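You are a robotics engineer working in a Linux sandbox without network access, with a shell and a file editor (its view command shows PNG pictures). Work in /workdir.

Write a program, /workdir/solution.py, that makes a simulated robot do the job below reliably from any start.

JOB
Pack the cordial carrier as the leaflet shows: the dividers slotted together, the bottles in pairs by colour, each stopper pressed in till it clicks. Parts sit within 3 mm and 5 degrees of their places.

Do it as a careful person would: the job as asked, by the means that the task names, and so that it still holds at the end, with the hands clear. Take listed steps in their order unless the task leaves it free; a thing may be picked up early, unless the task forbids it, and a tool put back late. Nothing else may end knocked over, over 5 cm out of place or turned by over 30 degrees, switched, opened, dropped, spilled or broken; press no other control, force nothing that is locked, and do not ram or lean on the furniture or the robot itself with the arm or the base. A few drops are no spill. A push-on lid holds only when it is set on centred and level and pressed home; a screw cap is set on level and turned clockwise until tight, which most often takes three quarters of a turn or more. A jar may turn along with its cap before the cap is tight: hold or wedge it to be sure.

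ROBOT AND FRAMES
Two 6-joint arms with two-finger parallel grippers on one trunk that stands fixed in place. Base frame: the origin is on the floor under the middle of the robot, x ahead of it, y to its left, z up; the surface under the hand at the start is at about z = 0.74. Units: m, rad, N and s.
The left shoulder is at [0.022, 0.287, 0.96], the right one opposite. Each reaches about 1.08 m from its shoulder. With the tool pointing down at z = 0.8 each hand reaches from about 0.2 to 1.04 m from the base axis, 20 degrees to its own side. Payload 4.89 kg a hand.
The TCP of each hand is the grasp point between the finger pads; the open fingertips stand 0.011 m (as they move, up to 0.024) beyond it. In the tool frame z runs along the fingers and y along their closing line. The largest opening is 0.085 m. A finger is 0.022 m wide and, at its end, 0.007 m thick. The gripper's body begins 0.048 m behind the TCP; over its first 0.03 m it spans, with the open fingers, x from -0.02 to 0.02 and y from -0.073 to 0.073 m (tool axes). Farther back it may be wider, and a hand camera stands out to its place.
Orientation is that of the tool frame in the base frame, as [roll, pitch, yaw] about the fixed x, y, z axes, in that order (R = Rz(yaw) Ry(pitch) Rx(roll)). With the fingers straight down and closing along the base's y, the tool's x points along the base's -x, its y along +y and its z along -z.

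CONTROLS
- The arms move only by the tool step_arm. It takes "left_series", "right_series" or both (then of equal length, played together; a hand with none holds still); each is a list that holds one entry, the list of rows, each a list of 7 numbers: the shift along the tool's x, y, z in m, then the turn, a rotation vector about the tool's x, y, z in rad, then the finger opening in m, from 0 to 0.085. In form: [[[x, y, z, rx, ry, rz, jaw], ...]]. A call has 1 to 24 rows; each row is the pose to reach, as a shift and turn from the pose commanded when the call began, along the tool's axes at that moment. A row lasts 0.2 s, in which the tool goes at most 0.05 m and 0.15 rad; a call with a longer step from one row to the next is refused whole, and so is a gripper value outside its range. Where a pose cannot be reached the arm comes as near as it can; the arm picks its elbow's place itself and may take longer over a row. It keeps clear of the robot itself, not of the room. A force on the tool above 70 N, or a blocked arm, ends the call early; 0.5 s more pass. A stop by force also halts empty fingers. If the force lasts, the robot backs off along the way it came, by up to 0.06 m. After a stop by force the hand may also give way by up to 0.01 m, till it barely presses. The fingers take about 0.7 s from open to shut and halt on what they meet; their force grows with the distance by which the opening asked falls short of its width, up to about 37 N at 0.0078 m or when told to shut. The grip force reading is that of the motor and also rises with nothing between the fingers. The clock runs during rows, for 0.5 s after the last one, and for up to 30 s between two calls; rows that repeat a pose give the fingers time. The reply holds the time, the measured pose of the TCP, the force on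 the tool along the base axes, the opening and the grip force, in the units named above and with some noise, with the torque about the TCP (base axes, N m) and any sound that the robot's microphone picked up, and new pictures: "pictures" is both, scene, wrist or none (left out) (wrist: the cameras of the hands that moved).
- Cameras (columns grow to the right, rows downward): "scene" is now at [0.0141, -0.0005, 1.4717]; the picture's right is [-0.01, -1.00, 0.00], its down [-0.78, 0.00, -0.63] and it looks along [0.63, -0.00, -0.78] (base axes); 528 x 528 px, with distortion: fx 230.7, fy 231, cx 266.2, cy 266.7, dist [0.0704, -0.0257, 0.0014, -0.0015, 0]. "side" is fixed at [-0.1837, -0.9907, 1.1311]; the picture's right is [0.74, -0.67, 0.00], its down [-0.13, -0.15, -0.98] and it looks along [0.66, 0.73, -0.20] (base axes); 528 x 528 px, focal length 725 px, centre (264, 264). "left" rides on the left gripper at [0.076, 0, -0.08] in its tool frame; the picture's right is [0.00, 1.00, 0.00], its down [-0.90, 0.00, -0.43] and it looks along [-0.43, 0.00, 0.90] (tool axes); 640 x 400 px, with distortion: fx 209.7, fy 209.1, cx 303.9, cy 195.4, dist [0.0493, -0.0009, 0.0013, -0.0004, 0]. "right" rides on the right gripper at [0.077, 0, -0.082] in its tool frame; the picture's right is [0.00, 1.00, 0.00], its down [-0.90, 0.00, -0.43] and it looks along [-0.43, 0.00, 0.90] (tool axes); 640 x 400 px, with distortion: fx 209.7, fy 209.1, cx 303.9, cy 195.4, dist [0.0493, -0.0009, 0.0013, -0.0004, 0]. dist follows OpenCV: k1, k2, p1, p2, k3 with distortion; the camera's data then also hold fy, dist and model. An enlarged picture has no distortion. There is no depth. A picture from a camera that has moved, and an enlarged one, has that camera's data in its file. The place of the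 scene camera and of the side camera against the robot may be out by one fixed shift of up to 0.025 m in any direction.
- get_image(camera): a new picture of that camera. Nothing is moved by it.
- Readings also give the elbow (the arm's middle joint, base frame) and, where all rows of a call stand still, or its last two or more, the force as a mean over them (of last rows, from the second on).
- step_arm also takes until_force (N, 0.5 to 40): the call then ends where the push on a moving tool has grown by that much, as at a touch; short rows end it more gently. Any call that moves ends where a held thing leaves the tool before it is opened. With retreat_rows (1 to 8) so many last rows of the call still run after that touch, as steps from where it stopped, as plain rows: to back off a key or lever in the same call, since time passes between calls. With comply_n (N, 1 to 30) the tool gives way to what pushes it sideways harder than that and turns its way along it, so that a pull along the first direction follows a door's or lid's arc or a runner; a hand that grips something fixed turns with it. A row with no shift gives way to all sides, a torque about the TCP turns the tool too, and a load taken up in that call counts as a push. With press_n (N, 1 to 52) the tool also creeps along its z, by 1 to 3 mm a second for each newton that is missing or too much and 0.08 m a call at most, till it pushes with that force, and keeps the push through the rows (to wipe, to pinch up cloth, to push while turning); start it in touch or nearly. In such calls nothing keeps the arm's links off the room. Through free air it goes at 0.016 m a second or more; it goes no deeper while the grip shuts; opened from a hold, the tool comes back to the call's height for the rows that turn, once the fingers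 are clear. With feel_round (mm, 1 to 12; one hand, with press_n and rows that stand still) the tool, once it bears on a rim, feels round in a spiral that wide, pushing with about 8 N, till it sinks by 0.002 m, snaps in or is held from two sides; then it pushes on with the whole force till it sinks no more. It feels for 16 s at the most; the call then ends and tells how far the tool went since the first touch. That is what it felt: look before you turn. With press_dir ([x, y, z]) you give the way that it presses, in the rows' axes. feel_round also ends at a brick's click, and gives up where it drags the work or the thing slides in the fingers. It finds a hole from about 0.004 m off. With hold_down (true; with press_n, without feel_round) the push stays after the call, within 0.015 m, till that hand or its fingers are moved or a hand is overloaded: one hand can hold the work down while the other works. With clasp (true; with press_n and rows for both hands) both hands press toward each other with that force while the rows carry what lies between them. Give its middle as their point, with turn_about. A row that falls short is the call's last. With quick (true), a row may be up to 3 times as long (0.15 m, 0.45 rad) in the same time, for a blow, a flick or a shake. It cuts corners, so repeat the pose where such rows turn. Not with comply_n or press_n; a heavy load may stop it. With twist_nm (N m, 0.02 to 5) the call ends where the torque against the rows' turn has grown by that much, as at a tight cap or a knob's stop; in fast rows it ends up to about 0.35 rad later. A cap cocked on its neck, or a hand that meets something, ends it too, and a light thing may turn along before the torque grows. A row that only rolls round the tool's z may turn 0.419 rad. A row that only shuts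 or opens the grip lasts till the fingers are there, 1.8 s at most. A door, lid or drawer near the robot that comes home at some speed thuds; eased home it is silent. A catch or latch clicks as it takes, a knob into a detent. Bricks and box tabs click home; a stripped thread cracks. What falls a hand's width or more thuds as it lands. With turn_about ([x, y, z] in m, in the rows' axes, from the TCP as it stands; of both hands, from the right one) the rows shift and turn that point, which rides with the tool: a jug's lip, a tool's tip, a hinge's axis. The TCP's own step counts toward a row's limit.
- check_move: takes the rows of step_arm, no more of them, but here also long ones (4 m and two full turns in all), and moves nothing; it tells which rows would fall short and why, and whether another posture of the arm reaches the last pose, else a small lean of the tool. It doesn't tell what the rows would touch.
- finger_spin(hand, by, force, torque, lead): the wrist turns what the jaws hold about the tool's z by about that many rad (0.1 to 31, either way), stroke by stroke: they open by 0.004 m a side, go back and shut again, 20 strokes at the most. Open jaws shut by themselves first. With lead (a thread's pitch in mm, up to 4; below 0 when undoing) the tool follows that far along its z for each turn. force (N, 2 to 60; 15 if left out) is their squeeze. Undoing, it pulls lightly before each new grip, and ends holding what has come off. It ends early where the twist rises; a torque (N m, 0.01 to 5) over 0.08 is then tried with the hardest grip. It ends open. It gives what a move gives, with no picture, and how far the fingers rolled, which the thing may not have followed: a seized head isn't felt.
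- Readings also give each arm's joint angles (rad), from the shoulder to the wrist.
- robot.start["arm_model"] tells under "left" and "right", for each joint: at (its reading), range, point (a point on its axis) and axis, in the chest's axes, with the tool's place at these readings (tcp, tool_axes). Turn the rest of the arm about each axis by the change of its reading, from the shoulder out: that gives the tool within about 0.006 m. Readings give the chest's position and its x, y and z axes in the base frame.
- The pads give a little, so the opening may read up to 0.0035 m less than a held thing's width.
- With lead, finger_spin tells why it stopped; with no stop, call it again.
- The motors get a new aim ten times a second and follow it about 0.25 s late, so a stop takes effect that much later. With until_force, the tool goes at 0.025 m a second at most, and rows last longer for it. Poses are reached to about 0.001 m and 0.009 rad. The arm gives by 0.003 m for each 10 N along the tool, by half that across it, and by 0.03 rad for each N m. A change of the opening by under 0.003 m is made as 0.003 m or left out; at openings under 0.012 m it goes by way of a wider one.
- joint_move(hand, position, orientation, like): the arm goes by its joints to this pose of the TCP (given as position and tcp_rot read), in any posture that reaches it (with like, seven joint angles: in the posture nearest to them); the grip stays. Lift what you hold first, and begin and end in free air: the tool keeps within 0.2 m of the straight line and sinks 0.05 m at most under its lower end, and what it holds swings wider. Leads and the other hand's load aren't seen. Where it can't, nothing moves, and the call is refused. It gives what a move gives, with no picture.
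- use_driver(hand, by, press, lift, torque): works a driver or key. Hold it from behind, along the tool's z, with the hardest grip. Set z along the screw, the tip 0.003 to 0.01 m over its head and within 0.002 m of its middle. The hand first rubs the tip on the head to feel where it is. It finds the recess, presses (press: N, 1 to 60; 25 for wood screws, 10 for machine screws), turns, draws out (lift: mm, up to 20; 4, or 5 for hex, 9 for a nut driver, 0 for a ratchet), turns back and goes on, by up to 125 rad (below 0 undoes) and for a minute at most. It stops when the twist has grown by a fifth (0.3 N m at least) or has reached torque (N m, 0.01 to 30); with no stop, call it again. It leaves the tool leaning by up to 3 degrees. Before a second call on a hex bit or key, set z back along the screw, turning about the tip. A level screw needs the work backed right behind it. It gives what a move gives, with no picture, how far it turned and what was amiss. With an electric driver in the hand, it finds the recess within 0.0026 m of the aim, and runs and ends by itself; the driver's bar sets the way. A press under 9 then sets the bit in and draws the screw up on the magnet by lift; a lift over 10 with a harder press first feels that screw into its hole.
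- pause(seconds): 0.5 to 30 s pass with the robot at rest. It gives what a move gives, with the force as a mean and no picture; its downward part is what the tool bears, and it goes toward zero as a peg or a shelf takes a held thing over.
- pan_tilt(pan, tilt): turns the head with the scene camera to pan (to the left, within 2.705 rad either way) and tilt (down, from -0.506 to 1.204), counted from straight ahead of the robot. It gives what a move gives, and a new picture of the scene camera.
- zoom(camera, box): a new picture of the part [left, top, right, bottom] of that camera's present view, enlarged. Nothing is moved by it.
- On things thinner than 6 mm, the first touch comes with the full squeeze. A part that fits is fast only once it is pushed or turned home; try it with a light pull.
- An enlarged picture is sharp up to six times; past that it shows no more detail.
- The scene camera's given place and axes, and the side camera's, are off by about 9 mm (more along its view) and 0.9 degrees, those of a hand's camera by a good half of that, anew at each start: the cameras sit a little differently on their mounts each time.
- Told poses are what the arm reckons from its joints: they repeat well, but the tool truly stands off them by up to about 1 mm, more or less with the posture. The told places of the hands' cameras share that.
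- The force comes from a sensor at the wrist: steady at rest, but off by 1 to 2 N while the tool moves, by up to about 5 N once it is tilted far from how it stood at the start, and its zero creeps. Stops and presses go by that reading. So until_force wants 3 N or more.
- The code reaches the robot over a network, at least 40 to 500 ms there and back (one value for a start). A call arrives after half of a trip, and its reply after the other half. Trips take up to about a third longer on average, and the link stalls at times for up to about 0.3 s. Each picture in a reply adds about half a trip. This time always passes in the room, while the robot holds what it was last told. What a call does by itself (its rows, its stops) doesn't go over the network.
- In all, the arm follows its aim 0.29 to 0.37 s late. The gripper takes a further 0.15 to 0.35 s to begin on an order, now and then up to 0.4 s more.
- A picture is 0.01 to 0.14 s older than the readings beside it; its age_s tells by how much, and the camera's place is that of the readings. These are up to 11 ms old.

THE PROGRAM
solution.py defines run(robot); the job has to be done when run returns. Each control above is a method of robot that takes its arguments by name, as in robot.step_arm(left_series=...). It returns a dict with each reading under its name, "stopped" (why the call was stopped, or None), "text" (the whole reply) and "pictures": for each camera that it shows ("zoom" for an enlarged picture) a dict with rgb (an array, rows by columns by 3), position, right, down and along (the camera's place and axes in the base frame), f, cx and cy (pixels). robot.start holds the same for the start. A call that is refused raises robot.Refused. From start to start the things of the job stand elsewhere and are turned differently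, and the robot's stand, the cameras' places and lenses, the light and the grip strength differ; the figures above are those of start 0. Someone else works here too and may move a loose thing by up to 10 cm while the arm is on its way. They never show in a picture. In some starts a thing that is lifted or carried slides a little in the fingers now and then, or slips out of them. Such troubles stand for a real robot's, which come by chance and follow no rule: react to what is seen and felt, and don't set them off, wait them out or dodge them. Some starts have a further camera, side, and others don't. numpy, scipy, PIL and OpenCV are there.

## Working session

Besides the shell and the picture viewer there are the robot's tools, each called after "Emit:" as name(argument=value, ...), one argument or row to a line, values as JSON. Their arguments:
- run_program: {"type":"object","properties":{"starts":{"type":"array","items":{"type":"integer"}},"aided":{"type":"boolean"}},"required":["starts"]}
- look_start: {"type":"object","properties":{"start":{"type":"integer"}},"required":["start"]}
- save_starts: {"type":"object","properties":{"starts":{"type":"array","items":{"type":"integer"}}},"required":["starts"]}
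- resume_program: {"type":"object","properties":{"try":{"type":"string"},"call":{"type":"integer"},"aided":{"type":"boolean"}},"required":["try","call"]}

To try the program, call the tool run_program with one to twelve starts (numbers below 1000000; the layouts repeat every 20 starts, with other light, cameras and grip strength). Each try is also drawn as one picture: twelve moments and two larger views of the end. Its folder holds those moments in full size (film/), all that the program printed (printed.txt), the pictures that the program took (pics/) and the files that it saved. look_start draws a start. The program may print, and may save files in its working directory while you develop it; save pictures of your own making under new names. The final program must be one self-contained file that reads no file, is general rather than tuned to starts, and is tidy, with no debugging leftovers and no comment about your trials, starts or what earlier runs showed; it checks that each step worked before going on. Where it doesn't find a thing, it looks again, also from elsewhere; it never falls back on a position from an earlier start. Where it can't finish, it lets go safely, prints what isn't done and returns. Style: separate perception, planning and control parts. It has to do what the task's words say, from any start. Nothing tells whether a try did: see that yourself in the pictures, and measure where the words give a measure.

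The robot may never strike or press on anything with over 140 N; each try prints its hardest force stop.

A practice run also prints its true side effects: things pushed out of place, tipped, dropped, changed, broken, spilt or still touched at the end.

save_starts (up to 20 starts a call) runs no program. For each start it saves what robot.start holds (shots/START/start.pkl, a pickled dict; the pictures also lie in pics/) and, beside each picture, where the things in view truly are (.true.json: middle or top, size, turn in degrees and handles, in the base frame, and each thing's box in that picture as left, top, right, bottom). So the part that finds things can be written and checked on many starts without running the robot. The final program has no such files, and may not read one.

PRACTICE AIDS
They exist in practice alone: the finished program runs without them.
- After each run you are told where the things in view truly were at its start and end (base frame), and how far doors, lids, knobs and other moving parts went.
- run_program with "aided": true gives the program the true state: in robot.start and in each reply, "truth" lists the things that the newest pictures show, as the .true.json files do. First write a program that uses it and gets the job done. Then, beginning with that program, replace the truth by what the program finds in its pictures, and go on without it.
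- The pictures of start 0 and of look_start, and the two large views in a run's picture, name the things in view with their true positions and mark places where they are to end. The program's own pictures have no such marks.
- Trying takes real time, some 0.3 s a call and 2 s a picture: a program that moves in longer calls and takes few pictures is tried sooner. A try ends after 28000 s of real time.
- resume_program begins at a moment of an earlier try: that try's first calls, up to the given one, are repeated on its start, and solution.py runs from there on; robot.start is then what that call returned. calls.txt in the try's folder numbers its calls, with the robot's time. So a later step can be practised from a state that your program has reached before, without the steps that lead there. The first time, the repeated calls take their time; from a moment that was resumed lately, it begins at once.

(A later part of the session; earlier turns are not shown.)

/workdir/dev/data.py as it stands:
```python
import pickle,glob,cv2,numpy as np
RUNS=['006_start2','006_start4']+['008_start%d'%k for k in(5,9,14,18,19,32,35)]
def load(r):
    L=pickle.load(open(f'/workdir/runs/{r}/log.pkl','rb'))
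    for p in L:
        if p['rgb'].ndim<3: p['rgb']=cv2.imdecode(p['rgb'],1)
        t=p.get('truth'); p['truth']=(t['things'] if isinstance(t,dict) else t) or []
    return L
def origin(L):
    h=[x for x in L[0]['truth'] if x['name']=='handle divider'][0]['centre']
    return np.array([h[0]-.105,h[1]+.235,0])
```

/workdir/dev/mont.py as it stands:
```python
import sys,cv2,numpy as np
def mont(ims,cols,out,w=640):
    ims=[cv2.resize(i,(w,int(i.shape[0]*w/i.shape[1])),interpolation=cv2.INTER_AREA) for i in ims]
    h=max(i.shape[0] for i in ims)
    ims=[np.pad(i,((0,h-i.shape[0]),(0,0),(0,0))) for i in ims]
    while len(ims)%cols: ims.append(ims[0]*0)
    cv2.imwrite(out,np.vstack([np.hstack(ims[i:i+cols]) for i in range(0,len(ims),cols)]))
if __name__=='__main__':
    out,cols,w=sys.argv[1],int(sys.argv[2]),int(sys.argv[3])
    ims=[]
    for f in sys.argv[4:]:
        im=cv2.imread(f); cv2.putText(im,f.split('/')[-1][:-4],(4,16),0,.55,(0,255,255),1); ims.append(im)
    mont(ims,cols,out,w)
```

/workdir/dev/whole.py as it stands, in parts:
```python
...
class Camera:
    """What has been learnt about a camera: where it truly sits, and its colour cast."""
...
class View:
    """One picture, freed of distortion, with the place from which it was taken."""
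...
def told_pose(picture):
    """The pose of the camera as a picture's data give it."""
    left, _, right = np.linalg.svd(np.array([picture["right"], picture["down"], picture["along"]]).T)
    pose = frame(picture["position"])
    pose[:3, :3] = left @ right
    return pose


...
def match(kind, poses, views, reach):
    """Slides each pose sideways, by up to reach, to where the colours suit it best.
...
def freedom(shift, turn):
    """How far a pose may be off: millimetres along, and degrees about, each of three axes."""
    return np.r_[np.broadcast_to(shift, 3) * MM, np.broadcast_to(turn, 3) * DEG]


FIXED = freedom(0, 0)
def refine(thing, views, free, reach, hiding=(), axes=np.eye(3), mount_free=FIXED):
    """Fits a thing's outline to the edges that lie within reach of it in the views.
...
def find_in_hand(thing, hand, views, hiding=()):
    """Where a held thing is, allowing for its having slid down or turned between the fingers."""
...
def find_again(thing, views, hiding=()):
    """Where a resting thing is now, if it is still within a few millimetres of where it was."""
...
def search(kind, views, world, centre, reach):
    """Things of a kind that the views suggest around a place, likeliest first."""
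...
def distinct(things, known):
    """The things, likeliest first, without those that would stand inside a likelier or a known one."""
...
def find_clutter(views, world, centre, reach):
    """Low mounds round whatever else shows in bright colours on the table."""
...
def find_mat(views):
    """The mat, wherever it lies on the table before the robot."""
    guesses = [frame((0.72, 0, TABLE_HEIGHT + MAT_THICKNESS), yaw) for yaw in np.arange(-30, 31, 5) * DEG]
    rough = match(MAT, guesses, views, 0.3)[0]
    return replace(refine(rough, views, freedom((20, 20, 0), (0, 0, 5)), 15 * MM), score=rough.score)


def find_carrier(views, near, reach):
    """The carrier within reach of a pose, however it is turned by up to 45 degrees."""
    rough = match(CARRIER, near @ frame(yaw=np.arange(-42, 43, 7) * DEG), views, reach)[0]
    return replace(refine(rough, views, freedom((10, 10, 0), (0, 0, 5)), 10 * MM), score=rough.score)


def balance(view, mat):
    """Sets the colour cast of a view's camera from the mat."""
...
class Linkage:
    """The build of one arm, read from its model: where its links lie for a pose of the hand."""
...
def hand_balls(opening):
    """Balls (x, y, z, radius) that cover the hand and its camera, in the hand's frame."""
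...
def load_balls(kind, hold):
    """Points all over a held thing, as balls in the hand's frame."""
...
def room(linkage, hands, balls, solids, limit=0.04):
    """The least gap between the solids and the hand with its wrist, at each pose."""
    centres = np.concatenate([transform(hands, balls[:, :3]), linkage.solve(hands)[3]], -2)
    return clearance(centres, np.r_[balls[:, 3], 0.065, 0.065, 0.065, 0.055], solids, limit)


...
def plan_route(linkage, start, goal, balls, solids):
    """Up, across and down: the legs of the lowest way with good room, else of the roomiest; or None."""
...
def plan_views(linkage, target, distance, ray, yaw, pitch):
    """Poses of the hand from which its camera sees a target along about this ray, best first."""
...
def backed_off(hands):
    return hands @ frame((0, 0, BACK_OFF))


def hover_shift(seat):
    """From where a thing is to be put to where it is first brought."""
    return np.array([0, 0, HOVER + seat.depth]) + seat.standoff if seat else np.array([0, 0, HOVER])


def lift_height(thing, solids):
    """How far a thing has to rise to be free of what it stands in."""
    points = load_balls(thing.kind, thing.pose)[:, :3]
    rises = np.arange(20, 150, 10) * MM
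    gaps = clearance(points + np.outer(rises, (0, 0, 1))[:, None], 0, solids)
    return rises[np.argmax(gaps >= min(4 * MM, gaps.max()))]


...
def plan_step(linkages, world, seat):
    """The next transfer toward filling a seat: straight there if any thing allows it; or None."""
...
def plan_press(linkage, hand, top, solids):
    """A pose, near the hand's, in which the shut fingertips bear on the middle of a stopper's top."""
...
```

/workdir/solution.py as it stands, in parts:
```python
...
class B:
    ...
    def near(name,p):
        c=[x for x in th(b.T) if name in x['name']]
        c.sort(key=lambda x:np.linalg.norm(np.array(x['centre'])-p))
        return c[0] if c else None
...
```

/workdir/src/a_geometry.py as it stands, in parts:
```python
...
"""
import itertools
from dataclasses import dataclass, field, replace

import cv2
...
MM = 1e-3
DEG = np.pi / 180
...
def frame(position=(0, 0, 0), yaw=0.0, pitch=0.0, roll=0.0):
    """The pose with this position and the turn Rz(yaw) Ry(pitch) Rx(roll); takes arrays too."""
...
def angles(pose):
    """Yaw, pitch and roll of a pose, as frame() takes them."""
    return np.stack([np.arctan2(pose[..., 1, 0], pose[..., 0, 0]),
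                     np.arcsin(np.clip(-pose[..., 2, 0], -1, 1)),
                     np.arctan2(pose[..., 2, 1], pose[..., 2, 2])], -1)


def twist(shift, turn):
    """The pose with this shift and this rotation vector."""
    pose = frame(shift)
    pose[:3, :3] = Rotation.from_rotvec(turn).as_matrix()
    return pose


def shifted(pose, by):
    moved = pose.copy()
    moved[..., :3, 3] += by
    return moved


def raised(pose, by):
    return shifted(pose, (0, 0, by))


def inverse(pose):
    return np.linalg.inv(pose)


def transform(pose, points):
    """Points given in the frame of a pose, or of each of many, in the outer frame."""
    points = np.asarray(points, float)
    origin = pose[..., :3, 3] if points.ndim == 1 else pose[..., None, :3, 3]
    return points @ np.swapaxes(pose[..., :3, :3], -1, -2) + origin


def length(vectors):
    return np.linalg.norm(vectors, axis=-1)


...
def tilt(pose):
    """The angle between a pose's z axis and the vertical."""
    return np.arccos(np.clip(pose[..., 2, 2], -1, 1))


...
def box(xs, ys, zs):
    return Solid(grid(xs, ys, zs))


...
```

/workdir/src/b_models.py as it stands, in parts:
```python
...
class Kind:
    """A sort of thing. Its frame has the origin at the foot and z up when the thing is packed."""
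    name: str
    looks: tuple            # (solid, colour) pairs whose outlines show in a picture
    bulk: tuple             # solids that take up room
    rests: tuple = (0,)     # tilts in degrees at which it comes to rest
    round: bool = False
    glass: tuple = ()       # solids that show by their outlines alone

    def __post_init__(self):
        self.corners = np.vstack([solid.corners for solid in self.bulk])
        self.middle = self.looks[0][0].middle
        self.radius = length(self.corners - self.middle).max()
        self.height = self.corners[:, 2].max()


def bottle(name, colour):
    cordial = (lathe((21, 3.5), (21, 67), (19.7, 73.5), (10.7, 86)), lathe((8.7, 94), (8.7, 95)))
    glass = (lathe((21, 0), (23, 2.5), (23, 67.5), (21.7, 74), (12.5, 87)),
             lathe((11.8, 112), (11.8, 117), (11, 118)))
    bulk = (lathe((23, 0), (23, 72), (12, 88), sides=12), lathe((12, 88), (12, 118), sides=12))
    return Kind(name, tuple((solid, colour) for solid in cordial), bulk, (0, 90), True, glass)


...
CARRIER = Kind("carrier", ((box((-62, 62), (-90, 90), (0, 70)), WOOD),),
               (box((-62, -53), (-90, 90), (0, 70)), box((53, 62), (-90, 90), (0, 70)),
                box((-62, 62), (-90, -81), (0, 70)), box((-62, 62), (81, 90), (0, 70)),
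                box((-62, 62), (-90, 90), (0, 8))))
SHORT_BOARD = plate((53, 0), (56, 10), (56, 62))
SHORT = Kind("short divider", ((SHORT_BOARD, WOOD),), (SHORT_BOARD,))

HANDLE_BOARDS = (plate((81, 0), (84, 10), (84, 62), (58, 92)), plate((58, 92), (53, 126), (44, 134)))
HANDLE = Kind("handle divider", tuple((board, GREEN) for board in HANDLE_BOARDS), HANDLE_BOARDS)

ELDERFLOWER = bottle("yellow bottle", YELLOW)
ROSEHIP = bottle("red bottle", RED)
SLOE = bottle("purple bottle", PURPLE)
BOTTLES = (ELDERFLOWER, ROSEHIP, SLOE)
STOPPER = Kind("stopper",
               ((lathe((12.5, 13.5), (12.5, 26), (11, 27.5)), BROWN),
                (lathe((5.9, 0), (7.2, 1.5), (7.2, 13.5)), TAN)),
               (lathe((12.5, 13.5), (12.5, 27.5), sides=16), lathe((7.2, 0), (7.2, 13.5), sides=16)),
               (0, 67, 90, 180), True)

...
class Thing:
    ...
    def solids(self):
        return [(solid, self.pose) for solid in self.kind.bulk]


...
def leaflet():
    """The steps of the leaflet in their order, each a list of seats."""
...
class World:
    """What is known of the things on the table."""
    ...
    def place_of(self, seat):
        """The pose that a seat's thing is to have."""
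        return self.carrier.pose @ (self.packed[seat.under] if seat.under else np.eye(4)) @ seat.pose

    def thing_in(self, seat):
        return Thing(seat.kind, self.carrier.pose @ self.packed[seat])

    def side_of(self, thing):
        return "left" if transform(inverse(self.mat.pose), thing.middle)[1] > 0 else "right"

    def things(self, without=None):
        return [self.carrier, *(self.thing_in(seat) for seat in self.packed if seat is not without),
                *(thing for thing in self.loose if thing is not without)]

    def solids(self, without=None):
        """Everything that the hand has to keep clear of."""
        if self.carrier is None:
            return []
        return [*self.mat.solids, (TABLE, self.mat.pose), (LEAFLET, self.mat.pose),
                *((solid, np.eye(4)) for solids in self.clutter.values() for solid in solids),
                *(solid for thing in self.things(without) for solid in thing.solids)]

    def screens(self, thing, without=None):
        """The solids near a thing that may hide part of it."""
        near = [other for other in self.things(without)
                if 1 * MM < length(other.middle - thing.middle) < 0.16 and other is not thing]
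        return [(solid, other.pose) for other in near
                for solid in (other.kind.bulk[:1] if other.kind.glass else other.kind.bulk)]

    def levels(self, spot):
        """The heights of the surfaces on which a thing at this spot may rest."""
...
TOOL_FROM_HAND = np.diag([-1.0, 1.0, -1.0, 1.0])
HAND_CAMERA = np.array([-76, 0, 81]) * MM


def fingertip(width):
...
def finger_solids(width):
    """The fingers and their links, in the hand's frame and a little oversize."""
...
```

```bash
cd /workdir; cat > src/e_control.py <<'E'

# ------------------------------------------------------------------- control

WIDE_OPEN = 85 * MM
CREEP = 2.5 * MM        # length of a row while feeling for something
NOTCH = np.r_[[1 * MM] * 3, [0.5 * DEG] * 3]    # the least step that the arm makes


class Setback(Exception):
    """A step did not go as planned."""


class Link:
    """The line to the robot; it keeps the newest readings and counts the clicks heard."""

    def __init__(self, robot):
        self.robot, self.readings, self.clicks = robot, robot.start, 0

    def command(self, tool, **arguments):
        try:
            reply = getattr(self.robot, tool)(**arguments)
        except self.robot.Refused as refusal:
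            raise Setback(f"{tool} was refused: {refusal}") from refusal
        self.readings = {**self.readings, **reply}
        self.clicks += any(line.startswith("heard") and ("snap" in line or "click" in line)
                           for line in reply["text"].splitlines())
        return reply


class Eye:
    """One of the robot's cameras."""

    def __init__(self, link, name):
        self.link, self.name, self.camera = link, name, Camera()
        self.picture = link.readings["pictures"][name]

    def told_place(self):
        return told_pose(self.picture)

    def look(self, screens, target=None, radius=0.0):
        """A new view of all that the camera sees, or an enlarged one of a ball around a target."""
        if target is None:
            self.picture = self.link.command("get_image", camera=self.name)["pictures"][self.name]
            return View(self.picture, self.camera, screens)
        local = transform(inverse(self.told_place() @ self.camera.mount), target + self.camera.drift)
        scale, size = self.picture["f"] / max(local[2], 0.01), np.array(self.picture["rgb"].shape[1::-1])
        half = size * np.clip(scale * radius / size.min(), 1 / 12, 1 / 2)
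        middle = np.clip(local[:2] * scale + (self.picture["cx"], self.picture["cy"]), half, size - half)
        frame_box = [int(round(edge)) for edge in np.r_[middle - half, middle + half]]
        return View(self.link.command("zoom", camera=self.name, box=frame_box)["pictures"]["zoom"], self.camera, screens)


class Head(Eye):
    def __init__(self, link):
        super().__init__(link, "scene")
        self.camera.grain = 0.8 * MM

    def turn(self, pan, down):
        self.picture = self.link.command("pan_tilt", pan=pan, tilt=down)["pictures"][self.name]


class Arm(Eye):
    """One arm, with its gripper and its camera."""

    def __init__(self, link, side):
        super().__init__(link, side)
        chest = frame(link.readings["chest position"])
        chest[:3, :3] = np.transpose(link.readings["chest axes"])
        self.linkage = Linkage(link.readings["arm_model"][side], chest)
        self.bracket = inverse(self.pose) @ told_pose(self.picture)
        self.opening = WIDE_OPEN
        self.load = None        # the thing between the fingers, with its pose in the hand's frame

    @property
    def pose(self):
        position, turn = (self.link.readings[f"{self.name}_{key}"] for key in ("position", "tcp_rot"))
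        return frame(position - self.camera.drift, *turn[::-1]) @ TOOL_FROM_HAND

    @property
    def width(self):
        return max(self.link.readings[f"{self.name}_width"], 0.0)

    @property
    def held(self):
        return Thing(self.load.kind, self.pose @ self.load.pose)

    @property
    def balls(self):
        balls = hand_balls(self.width)
        return np.r_[balls, load_balls(self.load.kind, self.load.pose)] if self.load else balls

    @property
    def fingers(self):
        return [(solid, self.pose) for solid in finger_solids(self.width)]

    def told_place(self):
        return shifted(self.pose, self.camera.drift) @ self.bracket

    def view(self, target=None, radius=0.0):
        return self.look(self.fingers, target, radius)

    def steps_to(self, poses):
        """The shift and turn, in the tool's axes, from where the hand is to each pose."""
        steps = TOOL_FROM_HAND @ inverse(self.pose) @ np.array(poses) @ TOOL_FROM_HAND
        return np.c_[steps[:, :3, 3], Rotation.from_matrix(steps[:, :3, :3]).as_rotvec()]

    def play(self, steps, force=None):
        """Runs one call's rows, with a force only till the hand meets that much. Tells whether it did."""
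        rows = np.c_[steps, np.full(len(steps), self.opening)].tolist()
        guard = {"until_force": force} if force else {}
        stopped = self.link.command("step_arm", **{f"{self.name}_series": [rows]}, **guard)["stopped"] or ""
        if self.load and ("left the tool" in stopped or self.width < 2 * MM):
            name, self.load = self.load.kind.name, None
            raise Setback(f"the {name} slipped out of the fingers")
        if stopped and not force:
            raise Setback(f"the {self.name} hand was stopped: {stopped}")
        return bool(stopped)

    def follow(self, poses, stride=0.04, force=None):
        """Moves through the poses and checks that the hand arrives, unless it meets the given force."""
        path = spaced(self.pose, poses, stride)
        for first in range(0, len(path), 22):
            part = path[first:first + 22]
            if self.play(self.steps_to(part + part[-1:]), force):
                return True
            if not force and (abs(self.steps_to(part[-1:])) > 5 * NOTCH).any():
                raise Setback(f"the {self.name} hand fell short of its aim")
        return False

    def settle(self, goal):
        """Moves straight to a pose close by, as exactly as the arm can."""
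        if (abs(self.steps_to([goal])) > 4 * NOTCH).any():
            self.follow([goal], 0.015)
        for _ in range(3):
            step = np.round(self.steps_to([goal]) / NOTCH) * NOTCH
            if step.any():
                self.play(np.r_[step, step])

    def feel(self, goal, force, stride=CREEP):
        """Creeps toward a pose till it meets a force. Tells whether it did."""
        return self.follow([goal], stride, force)

    def grip(self, opening):
        if opening != self.opening:
            self.opening = opening
            self.play(np.zeros((2, 6)))

    def release(self, opening):
        self.load = None
        self.grip(opening)


def spaced(start, poses, stride):
    """Poses that lead from the start through the given ones, each no more than a row from the last."""
    path = []
    for pose in poses:
        gap = inverse(start) @ pose
        shift, turn = gap[:3, 3], Rotation.from_matrix(gap[:3, :3]).as_rotvec()
        count = int(max(length(shift) / stride, length(turn) / 0.13)) + 1
        path += [start @ twist(shift * share, turn * share) for share in np.arange(1, count + 1) / count]
        start = pose
    return path
E
cat > src/f_job.py <<'E'

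# ----------------------------------------------------------------------- job

SIDES = {"left": 1, "right": -1}
ATTEMPTS = 9            # transfers and fresh looks allowed for one seat
TOUCH = 7               # force in newtons that counts as meeting something
PRESSES = (32, 40)      # forces in newtons with which a stopper is pressed, till it clicks
HOME = 6 * MM           # a thing that stops within this height of its place has gone in
SEARCH = ((0, 0), (0, 1), (0, -1), (1, 0), (-1, 0), (0, 2), (0, -2), (2, 0), (-2, 0))


class Crew:
    """The head and both arms, of which one works while the other is parked."""

    def __init__(self, robot, world):
        self.link, self.world = Link(robot), world
        self.head = Head(self.link)
        self.arms = {side: Arm(self.link, side) for side in SIDES}
        self.unparked = set(SIDES)

    def use(self, side):
        self.park(self.unparked - {side})
        self.unparked.add(side)
        return self.arms[side]

    def park(self, sides=SIDES):
        for side in sorted(self.unparked & set(sides)):
            self.travel(self.arms[side], frame((0.4, 0.56 * SIDES[side], 1.08)))
            self.unparked.remove(side)

    def route(self, arm, goal):
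        return plan_route(arm.linkage, arm.pose, goal, arm.balls, self.world.solids())

    def travel(self, arm, goal, legs=3):
        """Takes a hand up, across and down to a pose, or only the first legs of that way."""
        route = self.route(arm, goal)
        if route is None:
            raise Setback(f"there is no clear way for the {arm.name} hand")
        for leg in route[:legs]:
            arm.follow(leg[1::2])

    def face(self, arm, target, distance, ray=(0.18, 0, -1), yaw=0.0, pitch=0.0):
        """Takes a hand's camera to where it sees a target along about a ray, given in the hand's frame."""
        ray = transform(frame(yaw=yaw, pitch=pitch), ray)
        balls = arm.balls if arm.load else hand_balls(WIDE_OPEN)
        for goal in plan_views(arm.linkage, target, distance, ray, yaw, pitch):
            if room(arm.linkage, goal[None], balls, self.world.solids())[0] > 0.02 and self.route(arm, goal):
                self.travel(arm, goal)
                return arm.grip(0 if arm.load else WIDE_OPEN)
        raise Setback(f"the {arm.name} hand finds no place to look from")

    def head_view(self, target=None, radius=0.0):
        hands = [solid for arm in self.arms.values() for solid in (*arm.fingers, (HAND_BODY, arm.pose))]
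        return self.head.look(hands, target, radius)


class Scout:
    """Finds the things and keeps what is known of them up to date."""

    def __init__(self, crew, world):
        self.crew, self.world = crew, world

    def find_workplace(self):
        """Finds the mat and the carrier from the head, turning it if need be."""
        self.crew.park()
        for turn in (None, (0.0, 0.75), (0.4, 0.75), (-0.4, 0.75), (0.0, 1.0)):
            if turn:
                self.crew.head.turn(*turn)
            view = self.crew.head_view()
            mat = find_mat([view])
            balance(view, mat)
            carrier = find_carrier([self.crew.head_view(mat.middle, 0.35)], mat.pose, 0.15)
            if mat.score > 0.3 and carrier.score > 0.5:
                self.world.mat, self.world.carrier = mat, carrier
                return
        raise Setback("the carrier is nowhere to be seen")

    def calibrate(self, side, first):
        """Learns how a hand's camera sits by looking at the carrier from many sides."""
        crew, world, sign = self.crew, self.world, SIDES[side]
        arm, top = crew.use(side), transform(world.carrier.pose, (0, 0, CARRIER.height))
        crew.face(arm, top, 0.35)
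        wide = [arm.view()]
        balance(wide[0], world.mat)
        carrier = find_carrier(wide, world.carrier.pose, 0.12)
        top, close = transform(carrier.pose, (0, 0, CARRIER.height)), []
        for yaw, pitch in ((0, -20), (-60, 0), (0, 20), (80, 0), (140, 0)):
            crew.face(arm, top, 0.25, yaw=yaw * sign * DEG, pitch=pitch * DEG)
            close.append(arm.view(top, 0.125))
        wide += self.overlook(side, 0)
        for reach in (15 * MM, 3 * MM):
            carrier = refine(carrier, close + wide, freedom((10, 10, 2), (0, 0, 2)), reach, mount_free=freedom(6, 1))
        if carrier.score < 0.7:
            raise Setback(f"the {side} camera does not show the carrier clearly")
        drift = carrier.middle - world.carrier.middle
        if first:
            world.mat = refine(raised_to(world.mat, carrier), wide, freedom((20, 20, 0), (0, 0, 3)), 20 * MM)
        elif length(drift) < 5 * MM:
            arm.camera.drift, carrier = drift, world.carrier
        world.carrier = carrier
        return wide[1:]

    def calibrate_head(self):
        """Learns how the head's camera sits from the carrier, whose place the hands have measured."""
        self.crew.park()
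        carrier, camera = self.world.carrier, self.crew.head.camera
        view = self.crew.head_view(carrier.middle, 0.15)
        camera.drift = camera.drift + match(CARRIER, [carrier.pose], [view], 0.08)[0].middle - carrier.middle
        for reach in (10 * MM, 3 * MM):
            refine(carrier, [view], FIXED, reach, mount_free=freedom(15, 1.5))

    def overlook(self, side, attempt):
        """Two views of one side of the table, from other places at each attempt."""
        arm, views = self.crew.use(side), []
        for x, y in (((-20, 170), (-70, 400)), ((-160, 260), (40, 450)), ((40, 100), (-170, 480)))[attempt % 3]:
            target = transform(self.world.mat.pose, np.array([x, y * SIDES[side], 0]) * MM)
            self.crew.face(arm, target, 0.37)
            views.append(arm.view(target, 0.25 if attempt else 0.21))
        return views

    def survey(self, side, views, wanted):
        """Takes stock of one side of the table; wanted tells how many things of each kind are unpacked."""
        world = self.world
        world.loose = [thing for thing in world.loose if world.side_of(thing) != side]
        centre, reach = transform(world.mat.pose, (-0.05, 0.3 * SIDES[side], 0)), (0.29, 0.34)
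        for kinds in (BOTTLES, (HANDLE, SHORT), (STOPPER,)):
            guesses = []
            for kind in kinds:
                missing = wanted[kind] - sum(thing.kind is kind for thing in world.loose)
                if missing > 0:
                    found = search(kind, views, world, centre, reach)
                    guesses += [guess for guess in found if guess.score > 0.12][:missing + 3]
            for thing in distinct(self.examine(side, guesses), world.things()):
                if sum(other.kind is thing.kind for other in world.loose) < wanted[thing.kind]:
                    world.loose.append(thing)
        world.clutter[side] = find_clutter(views, world, centre, reach)

    def examine(self, side, guesses):
        """Looks closely at each guess from two places, and returns the things that are really there."""
        crew, world, found = self.crew, self.world, []
        guesses = sorted(guesses, key=lambda guess: guess.middle[0])
        while guesses:
            group = [guess for guess in guesses if length(guess.middle - guesses[0].middle) < 0.16]
            guesses = [guess for guess in guesses if guess not in group]
            arm, views = crew.use(side), []
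            for ray in ((0.02, 0.2, -1), (0.36, -0.2, -1)):
                crew.face(arm, np.mean([guess.middle for guess in group], 0), 0.29, ray)
                views.append([arm.view(guess.middle, 1.5 * guess.kind.radius) for guess in group])
            for guess, pair in zip(group, zip(*views)):
                found.append(recognise(guess.kind, guess.middle, world.levels(guess.middle), pair,
                                       0.5 * guess.kind.radius, world.screens(guess)))
        return [thing for thing in found if thing.score > thing.kind.clear]

    def confirm(self, arm, thing, without=None):
        """The exact pose of a resting thing before the hand; None if it is not where it was thought."""
        view = arm.view(thing.middle, 1.25 * thing.kind.radius)
        seen = find_again(thing, [view], self.world.screens(thing, without))
        return seen if seen.score > 0.35 and fill(seen, [view]) > 0.4 else None

    def check_load(self, arm):
        """Measures how the held thing sits between the fingers."""
        held = arm.held
        views = [arm.view(held.middle, 1.3 * held.kind.radius)]
        if held.kind is not STOPPER:
            views.append(self.crew.head_view(held.middle, 1.3 * held.kind.radius))
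        seen = find_in_hand(held, arm.pose, views, self.world.screens(held))
        if seen.score > 0.3:
            arm.load = Thing(held.kind, inverse(arm.pose) @ seen.pose)

    def check_carrier(self, arm):
        """Measures the carrier again, and looks round for it if it has been moved."""
        world = self.world
        hiding = [solid for seat in world.packed for solid in world.thing_in(seat).solids]
        hiding += arm.held.solids if arm.load else []
        carrier = world.carrier
        for _ in range(3):
            view = arm.view(transform(carrier.pose, (0, 0, CARRIER.height)), 0.125)
            carrier = refine(carrier, [view], freedom((3, 3, 0), (0, 0, 1.5)), 4 * MM, hiding)
            if carrier.score > 0.6:
                world.carrier = carrier
                return
            carrier = find_carrier([arm.view(), self.crew.head_view(carrier.middle, 0.25)], world.carrier.pose, 0.13)
        raise Setback("the carrier is not to be seen where it was")

    def check_mouth(self, arm, seat):
        """Measures where the mouth of the bottle in a seat is."""
        for _ in range(2):
            bottle = self.world.thing_in(seat)
            view = arm.view(transform(bottle.pose, (0, 0, bottle.kind.height - 12 * MM)), 0.032)
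            seen = find_again(bottle, [view], self.world.screens(bottle) + arm.held.solids)
            if seen.score > 0.35:
                self.world.packed[seat] = inverse(self.world.carrier.pose) @ seen.pose
                return
            self.check_carrier(arm)
        raise Setback(f"the mouth of the {seat.name} is not to be seen")


def raised_to(thing, other):
    return replace(thing, pose=raised(thing.pose, other.pose[2, 3] - thing.pose[2, 3]))


class Packer:
    """Works through the leaflet."""

    def __init__(self, robot):
        self.world = World()
        self.crew = Crew(robot, self.world)
        self.scout = Scout(self.crew, self.world)
        self.seats = [seat for step in leaflet() for seat in step]
        self.done = []
        self.surveys = 0

    def wanted(self):
        return Counter(seat.kind for seat in self.seats if seat not in self.world.packed)

    def prepare(self):
        self.scout.find_workplace()
        for index, side in enumerate(SIDES):
            views = self.scout.calibrate(side, first=not index)
            self.scout.survey(side, views, self.wanted())
            if not index:
                self.scout.calibrate_head()

    def take_stock(self, kind, side):
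        """Looks over the table again, one side first, till every thing of a kind is accounted for."""
        for side in (side, *(SIDES.keys() - {side})):
            self.scout.survey(side, self.scout.overlook(side, self.surveys), self.wanted())
            if sum(thing.kind is kind for thing in self.world.loose) >= self.wanted()[kind]:
                return
        self.surveys += 1

    def fill(self, seat):
        """Gets the right thing into a seat, starting afresh after each setback."""
        stale = None
        for _ in range(ATTEMPTS):
            plan = None
            try:
                if stale:
                    self.take_stock(seat.kind, stale)
                    stale = None
                if seat not in self.world.packed:
                    linkages = {side: arm.linkage for side, arm in self.crew.arms.items()}
                    plan = plan_step(linkages, self.world, seat)
                    if plan is None:
                        raise Setback(f"no {seat.kind.name} that could be taken is in sight")
                    self.transfer(plan)
                if seat in self.world.packed:
                    if seat.kind is STOPPER:
                        self.press(seat)
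                    return self.done.append(seat)
            except Setback as setback:
                print(f"{seat.name}: {setback}")
                self.let_go(plan)
                if seat not in self.world.packed:
                    stale = self.world.side_of(plan.thing) if plan else min(self.crew.unparked, default="left")
        raise Setback(f"the {seat.name} could not be packed")

    def transfer(self, plan):
        arm = self.crew.use(plan.side)
        self.pick(arm, plan)
        if plan.seat:
            self.insert(arm, plan)
        else:
            self.set_down(arm, plan.goal, plan.opening)
            self.world.loose += self.scout.examine(plan.side, [Thing(plan.thing.kind, plan.goal)])

    def pick(self, arm, plan):
        """Takes a thing and lifts it free."""
        world, thing = self.world, Thing(plan.thing.kind, plan.start)
        arm.grip(min(arm.opening, plan.opening))
        self.crew.travel(arm, backed_off(thing.pose @ plan.grasp.pose))
        arm.grip(plan.opening)
        world.loose.remove(plan.thing)
        for _ in range(3):
            expected, thing = thing, self.scout.confirm(arm, thing)
            if thing is None:
                raise Setback(f"the {expected.kind.name} is no longer where it was")
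            hand = thing.pose @ plan.grasp.pose
            arm.settle(backed_off(hand))
            if length(thing.middle - expected.middle) < 3 * MM:
                break
        plan.start = thing.pose
        if arm.feel(hand, TOUCH) or length(arm.pose[:3, 3] - hand[:3, 3]) > 3 * MM:
            raise Setback(f"the fingers did not get round the {thing.kind.name}")
        arm.settle(hand)
        arm.grip(0)
        if abs(arm.width - plan.grasp.width) > 3.5 * MM:
            arm.grip(plan.opening)
            raise Setback(f"the fingers did not shut on the {thing.kind.name} as they should")
        miss = inverse(arm.pose) @ hand
        arm.load = Thing(thing.kind, frame(miss[:3, 3] * (1, 0, 1), pitch=angles(miss)[1]) @ inverse(plan.grasp.pose))
        arm.follow([raised(arm.pose, lift_height(thing, world.solids()))], 10 * MM)

    def insert(self, arm, plan):
        """Carries the held thing to its seat and lowers it in."""
        world, seat = self.world, plan.seat
        turn = inverse(world.place_of(seat)) @ plan.goal

        def hand_at(shift):
            return shifted(world.place_of(seat) @ turn, shift) @ inverse(arm.load.pose)

        self.crew.travel(arm, hand_at(hover_shift(seat)), legs=2)
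        self.scout.check_carrier(arm)
        self.scout.check_load(arm)
        self.crew.travel(arm, hand_at(hover_shift(seat)))
        for offset in SEARCH:
            if seat.under:
                self.scout.check_mouth(arm, seat.under)
            else:
                self.scout.check_carrier(arm)
            self.scout.check_load(arm)
            aside = plan.goal[:3, :2] @ (np.array(offset) * seat.kind.play)
            if self.lower(arm, hand_at(aside), seat.depth):
                world.packed[seat] = inverse(world.carrier.pose) @ world.place_of(seat) @ turn
                self.open_and_leave(arm, plan.opening)
                return
            arm.follow([raised(arm.pose, hand_at(hover_shift(seat))[2, 3] - arm.pose[2, 3])], 10 * MM)
        raise Setback("it does not go in")

    def lower(self, arm, hand, depth):
        """Lowers the held thing till it bears on something. Tells whether the hand got down to its pose."""
        arm.settle(raised(hand, depth + 14 * MM))
        touched = arm.feel(raised(arm.pose, -depth - 26 * MM), TOUCH)
        return touched and arm.pose[2, 3] - hand[2, 3] < HOME

    def open_and_leave(self, arm, opening):
        arm.release(opening)
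        arm.follow([backed_off(arm.pose)], 10 * MM)

    def set_down(self, arm, pose, opening):
        """Puts the held thing down at a pose."""
        for _ in range(2):
            self.crew.travel(arm, shifted(pose, hover_shift(None)) @ inverse(arm.load.pose))
            self.scout.check_load(arm)
        hand = pose @ inverse(arm.load.pose)
        arm.settle(raised(hand, 14 * MM))
        arm.feel(raised(hand, -1 * MM), 4, 1 * MM)
        self.open_and_leave(arm, opening)

    def press(self, seat):
        """Presses a stopper that stands in its bottle till it clicks."""
        crew, world = self.crew, self.world
        arm, stopper = crew.use(min(crew.unparked, default="right")), world.thing_in(seat)
        seen = self.scout.confirm(arm, stopper, without=seat) or stopper
        top = transform(seen.pose, (0, 0, STOPPER.height))
        hand = plan_press(arm.linkage, arm.pose, top, world.solids(without=seat))
        if hand is None:
            raise Setback("there is no room to press it")
        arm.grip(0)
        crew.travel(arm, raised(hand, 20 * MM))
        arm.settle(raised(hand, 12 * MM))
        clicks = crew.link.clicks
        if not arm.feel(raised(arm.pose, -18 * MM), TOUCH, 2 * MM):
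            arm.follow([raised(hand, 30 * MM)])
            del world.packed[seat]
            raise Setback("it is not in its bottle")
        for force in PRESSES:
            if crew.link.clicks == clicks:
                arm.feel(raised(arm.pose, -20 * MM), force, 1 * MM)
        arm.follow([raised(hand, 30 * MM)], 10 * MM)
        if crew.link.clicks == clicks:
            raise Setback("it has not clicked")

    def let_go(self, plan):
        """Puts back whatever is still held, and draws the hands away from what they are near."""
        for side in self.crew.unparked:
            arm = self.crew.arms[side]
            if arm.load:
                self.set_down(arm, plan.start, plan.opening)
            elif room(arm.linkage, arm.pose[None], arm.balls, self.world.solids())[0] < 0.03:
                arm.follow([backed_off(arm.pose)], 10 * MM)

    def pack(self):
        try:
            self.prepare()
            for seat in self.seats:
                self.fill(seat)
        except Setback as setback:
            print(f"Giving up: {setback}")
        self.crew.park()
        undone = [seat.name for seat in self.seats if seat not in self.done]
        print("Not done: " + ", ".join(undone) if undone else "The carrier is packed.")


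def run(robot):
    Packer(robot).pack()
E
python - <<'E'
p='src/a_geometry.py'; s=open(p).read()
s=s.replace("import itertools\n","import itertools\nfrom collections import Counter\n")
open(p,'w').write(s)
p='src/b_models.py'; s=open(p).read()
s=s.replace('''    glass: tuple = ()       # solids that show by their outlines alone
''','''    glass: tuple = ()       # solids that show by their outlines alone
    clear: float = 0.35     # score from which it counts as seen
    play: tuple = (0, 0)    # how far it may miss its seat along its x and y and still go in
''')
s=s.replace("bulk, (0, 90), True, glass)","bulk, (0, 90), True, glass,\n                clear=0.2, play=(1.5 * MM, 1.5 * MM))")
s=s.replace('(SHORT_BOARD,))\n','(SHORT_BOARD,), play=(3 * MM, 1.2 * MM))\n')
s=s.replace('for board in HANDLE_BOARDS), HANDLE_BOARDS)','for board in HANDLE_BOARDS), HANDLE_BOARDS,\n              play=(3 * MM, 1.2 * MM))')
s=s.replace("(0, 67, 90, 180), True)","(0, 67, 90, 180), True, play=(1.2 * MM, 1.2 * MM))")
s=s.replace("HAND_CAMERA = np.array([-76, 0, 81]) * MM\n","HAND_CAMERA = np.array([-76, 0, 81]) * MM\nHAND_BODY = box((-105, 60), (-45, 45), (75, 260))\n")
open(p,'w').write(s)
E
cat > dev/tail.py <<'E'


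# ======================= development tail (recording) =======================
import pickle as _pk, time as _time, traceback as _tb, functools as _ft, os as _os
_LOG = []; _T = [None]; _F = [None]; _NOW = [0.0]
def say(*a):
    if _F[0] is None: _F[0] = open('log.txt', 'w')
    print('%d %.0f' % (len(_LOG), _NOW[0]), *a, file=_F[0], flush=True)
def _pack(r):
    r = dict(r)
    if r.get('pictures'): r['pictures'] = {k: {**p, 'rgb': cv2.imencode('.png', np.ascontiguousarray(p['rgb']))[1]} for k, p in r['pictures'].items()}
    return r
def _unpack(r):
    r = dict(r)
    if r.get('pictures'): r['pictures'] = {k: {**p, 'rgb': cv2.imdecode(p['rgb'], 1)} for k, p in r['pictures'].items()}
    return r
class _End(BaseException): pass
class _Proxy:
    def __init__(s, robot, old=None, upto=None):
        s.r = robot; s.old = old; s.upto = upto
        s.Refused = robot.Refused if robot else type('Refused', (Exception,), {})
        s.start = _unpack(old[0][2]) if old else robot.start
        _LOG.append(('start', {}, _pack(s.start))); s.note(s.start)
    def note(s, r):
        t = r.get('truth'); t = t['things'] if isinstance(t, dict) else t
        if t: _T[0] = t
        _NOW[0] = r.get('time', _NOW[0])
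    def __getattr__(s, name):
        def call(**kw):
            n = len(_LOG)
            if s.old and n <= (s.upto or len(s.old) - 1):
                if s.old[n][0] != name: say('DIVERGED', name, s.old[n][0]); raise _End
                r = _unpack(s.old[n][2])
            elif s.r is None: raise _End
            else: r = getattr(s.r, name)(**kw)
            _LOG.append((name, kw, _pack(r))); s.note(r)
            ex = [x[:130] for x in r['text'].split('\n') if x.startswith('heard')]
            st = r.get('stopped')
            if ex or (st and 'as much as was asked' not in st): say('EVENT', ex, st and st[:130])
            return r
        return call
_KN = {'short': SHORT, 'handle': HANDLE, 'elder': ELDERFLOWER, 'rose': ROSEHIP, 'sloe': SLOE, 'cork': STOPPER, 'bottle carrier': CARRIER}
def _r(v, n=1): return str(np.round(np.asarray(v, float), n).tolist()).replace(' ', '')
def _err(t):
    c = transform(t.pose, [0, 0, t.kind.height / 2])
    X = [x for x in _T[0] or [] if any(x['name'].startswith(k) and v is t.kind for k, v in _KN.items())]
    s = '%s %.2f %s t%.0f' % (t.kind.name[:6], t.score, _r(c * 1000), tilt(t.pose) / DEG)
    if X:
        x = min(X, key=lambda x: length(np.array(x['centre']) - c)); s += ' ERR%s T%s' % (_r((c - x['centre']) * 1000), x.get('tilt'))
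    return s
def _wrap(owner, name, after):
    f = getattr(owner, name) if owner else globals()[name]
    @_ft.wraps(f)
    def g(*a, **k):
        t0 = _time.process_time(); r = f(*a, **k); m = after(r, *a, **k); dt = _time.process_time() - t0
        if m: say(name, m, '(%.0fs)' % dt if dt > 3 else '')
        return r
    setattr(owner, name, g) if owner else globals().__setitem__(name, g)
_ang = lambda p: _r(angles(p) / DEG, 0)
_wrap(None, 'find_mat', lambda r, *a: '%.2f %s %s' % (r.score, _r(r.pose[:3, 3] * 1000), _ang(r.pose)))
_wrap(None, 'find_carrier', lambda r, *a: _err(r) + _ang(r.pose))
_wrap(None, 'search', lambda r, k, *a: k.name + ' ' + ' '.join('%.2f' % t.score for t in r))
_wrap(None, 'find_again', lambda r, t, v, *a: _err(r) + ' moved' + _r((r.middle - t.middle) * 1000) + ' fill %.2f' % fill(r, v))
_wrap(None, 'find_in_hand', lambda r, t, h, *a: _err(r) + ' slid' + _r((r.middle - t.middle) @ h[:3, :3] * 1000) + _r(angles(inverse(h) @ r.pose @ inverse(t.pose) @ h) / DEG))
_wrap(None, 'plan_step', lambda p, l, w, s: s.name + (' NONE' if not p else ' %s%s %s>%s cost %.1f' % (p.side, '' if p.seat else ' DETOUR', _ang(p.start @ p.grasp.pose), _ang(p.goal @ p.grasp.pose), p.cost)))
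_wrap(Scout, 'calibrate', lambda r, s, side, first: '%s %s %s mount %s drift %s mat %s' % (side, _err(s.world.carrier), _r(angles(s.world.carrier.pose) / DEG), _r(s.crew.arms[side].camera.mount[:3, 3] * 1000), _r(s.crew.arms[side].camera.drift * 1000), _r(s.world.mat.pose[:3, 3] * 1000)))
_wrap(Scout, 'check_carrier', lambda r, s, a: _err(s.world.carrier) + _r(angles(s.world.carrier.pose)[:1] / DEG))
_wrap(Scout, 'survey', lambda r, s, side, *a: side + ' ' + str(dict(Counter(t.kind.name[:6] for t in s.world.loose))) + ' clutter %d' % len(s.world.clutter[side]))
_wrap(Packer, 'lower', lambda r, s, arm, hand, d: '%s %s' % (r, _r((arm.pose - hand)[:3, 3] * 1000)))
_wrap(Arm, 'feel', lambda r, a, g, f, *x: f > 10 and '%s %s F%s' % (r, f, a.link.readings[a.name + '_contact_force']))
_rec = recognise; _IN = [0]
def recognise(kind, spot, levels, views, reach, hiding=()):
    r = _rec(kind, spot, levels, views, reach, hiding)
    if isinstance(views, tuple): say('examine', _err(r))
    return r
_print = print
def print(*a, **k):
    if 'file' not in k: say('PRINT', *a)
    _print(*a, **k)
_run = run
REPLAY = None
def run(robot):
    old = _pk.load(open(REPLAY[0], 'rb')) if REPLAY else None
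    t0 = _time.process_time()
    try: _run(_Proxy(robot, old, REPLAY and REPLAY[1]))
    except _End: pass
    except Exception: say(_tb.format_exc()); _print(_tb.format_exc()[-600:])
    finally:
        say('cpu %.0f' % (_time.process_time() - t0))
        if robot: _pk.dump(_LOG, open('log.pkl', 'wb'))
E
cat > dev/build.sh <<'E'
#!/bin/bash
cd /workdir; python - "$@" <<'P'
import sys,glob
s='\n'.join(open(f).read() for f in sorted(glob.glob('src/*.py')))
if 'final' not in sys.argv: s+=open('dev/tail.py').read()
if len(sys.argv)>2: s+='\nREPLAY=(%r,%d)\n'%('/workdir/runs/'+sys.argv[1]+'/log.pkl',int(sys.argv[2]))
open('solution.py','w').write(s)
P
E
chmod +x dev/build.sh; dev/build.sh; python -c "import solution"; cd dev; cat > t9.py <<'E'
from lib import *
import pickle
for s in range(0,20):
    st=pickle.load(open(f'/workdir/shots/{s}/start.pkl','rb')); sys.path.insert(0,'/workdir'); os.chdir('/workdir'); from tt import things
    h=[x for x in things(s) if x['name']=='handle divider'][0]['centre']; o=np.array([h[0]-.105,h[1]+.235,.751])
    v=View(st['pictures']['scene'],Camera(grain=.8*MM)); t0=time.time(); m=find_mat([v]); balance(v,m); c=find_carrier([v],m.pose,.15)
    print(s,'%.2f'%m.score,(m.pose[:3,3]-o-[.02,0,0])*1000,angles(m.pose)[:1]/DEG,'%.2f'%c.score,(c.pose[:3,3]-o)*1000,angles(c.pose)[:1]/DEG,v.camera.grey,'%.1f'%(time.time()-t0))
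E
python t9.py
```

```text
0 0.56 [-14.96  -7.4    0.  ] [-0.5] 0.88 [-17.23 -16.53   0.  ] [-0.65] [0.98 1.03 1.  ] 0.2
1 0.51 [-1.15  9.04  0.  ] [-0.61] 0.82 [-13.8    3.03   0.  ] [-0.87] [0.99 1.06 0.95] 0.2
2 0.50 [ 17.93 -37.77   0.  ] [0.17] 0.89 [  6.51 -31.94   0.  ] [0.87] [1.03 1.03 0.93] 0.2
3 0.55 [-43.19 -20.39   0.  ] [0.48] 0.91 [-37.82  -8.14   0.  ] [1.06] [0.96 1.06 0.98] 0.2
4 0.59 [14.28 12.9   0.  ] [-1.09] 0.91 [ 7.51 10.85  0.  ] [-1.13] [1.   1.04 0.96] 0.2
5 0.59 [ 9.22 13.08  0.  ] [1.38] 0.90 [ 2.58 16.71  0.  ] [1.95] [0.96 1.02 1.02] 0.2
6 0.51 [-36.35  -8.09   0.  ] [0.56] 0.91 [-34.22   5.3    0.  ] [1.11] [1.   1.06 0.94] 0.2
7 0.57 [ 8.89 26.64  0.  ] [-0.36] 0.87 [ 0.82 23.19  0.  ] [-0.54] [0.89 1.08 1.03] 0.2
8 0.48 [-7.03  3.06  0.  ] [-2.18] 0.89 [-6.92  0.34  0.  ] [-1.56] [1.02 1.05 0.93] 0.2
9 0.52 [-13.56  28.74   0.  ] [-0.15] 0.90 [-27.93  19.01   0.  ] [-0.68] [1.   1.03 0.97] 0.2
10 0.54 [21.28 11.74  0.  ] [-0.01] 0.87 [10.95 13.08  0.  ] [-1.22] [1.01 1.05 0.94] 0.2
11 0.44 [ 33.81 -21.66   0.  ] [0.83] 0.79 [ 23.79 -13.19   0.  ] [0.5] [0.93 1.05 1.03] 0.2
12 0.53 [ 17.17 -14.76   0.  ] [0.38] 0.72 [21.41 -5.32  0.  ] [1.2] [0.97 1.05 0.98] 0.2
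13 0.59 [  3.13 -32.5    0.  ] [0.59] 0.86 [ -1.75 -30.6    0.  ] [0.22] [0.95 1.04 1.01] 0.2
14 0.45 [ 0.47 11.16  0.  ] [0.48] 0.65 [3.98 8.15 0.  ] [1.29] [1.04 1.02 0.93] 0.2
15 0.48 [-8.75 -6.69  0.  ] [-0.9] 0.91 [-21.13 -11.84   0.  ] [-2.16] [0.96 1.   1.04] 0.2
16 0.43 [19.06 36.59  0.  ] [-1.58] 0.91 [ 6.69 28.65  0.  ] [-2.51] [0.91 1.04 1.05] 0.2
17 0.53 [ 40.36 -26.79   0.  ] [0.37] 0.84 [ 32.13 -19.49   0.  ] [2.26] [0.99 1.06 0.94] 0.2
18 0.60 [-27.3   22.69   0.  ] [1.01] 0.94 [-26.15  15.73   0.  ] [1.2] [0.94 1.03 1.03] 0.2
19 0.55 [ 9.66 -0.36  0.  ] [-0.85] 0.71 [-2.26 -4.81  0.  ] [-0.77] [0.94 1.04 1.01] 0.2
```

```bash
cd /workdir; python - <<'E'
p='src/f_job.py'; s=open(p).read()
s=s.replace('''        carrier = find_carrier(wide, world.carrier.pose, 0.12)
''','''        carrier = find_carrier(wide, world.carrier.pose, 0.12)
        if first:
            world.mat, world.carrier = find_mat(wide), carrier
''')
open(p,'w').write(s)
E
dev/build.sh
```

```text
(no output)
```

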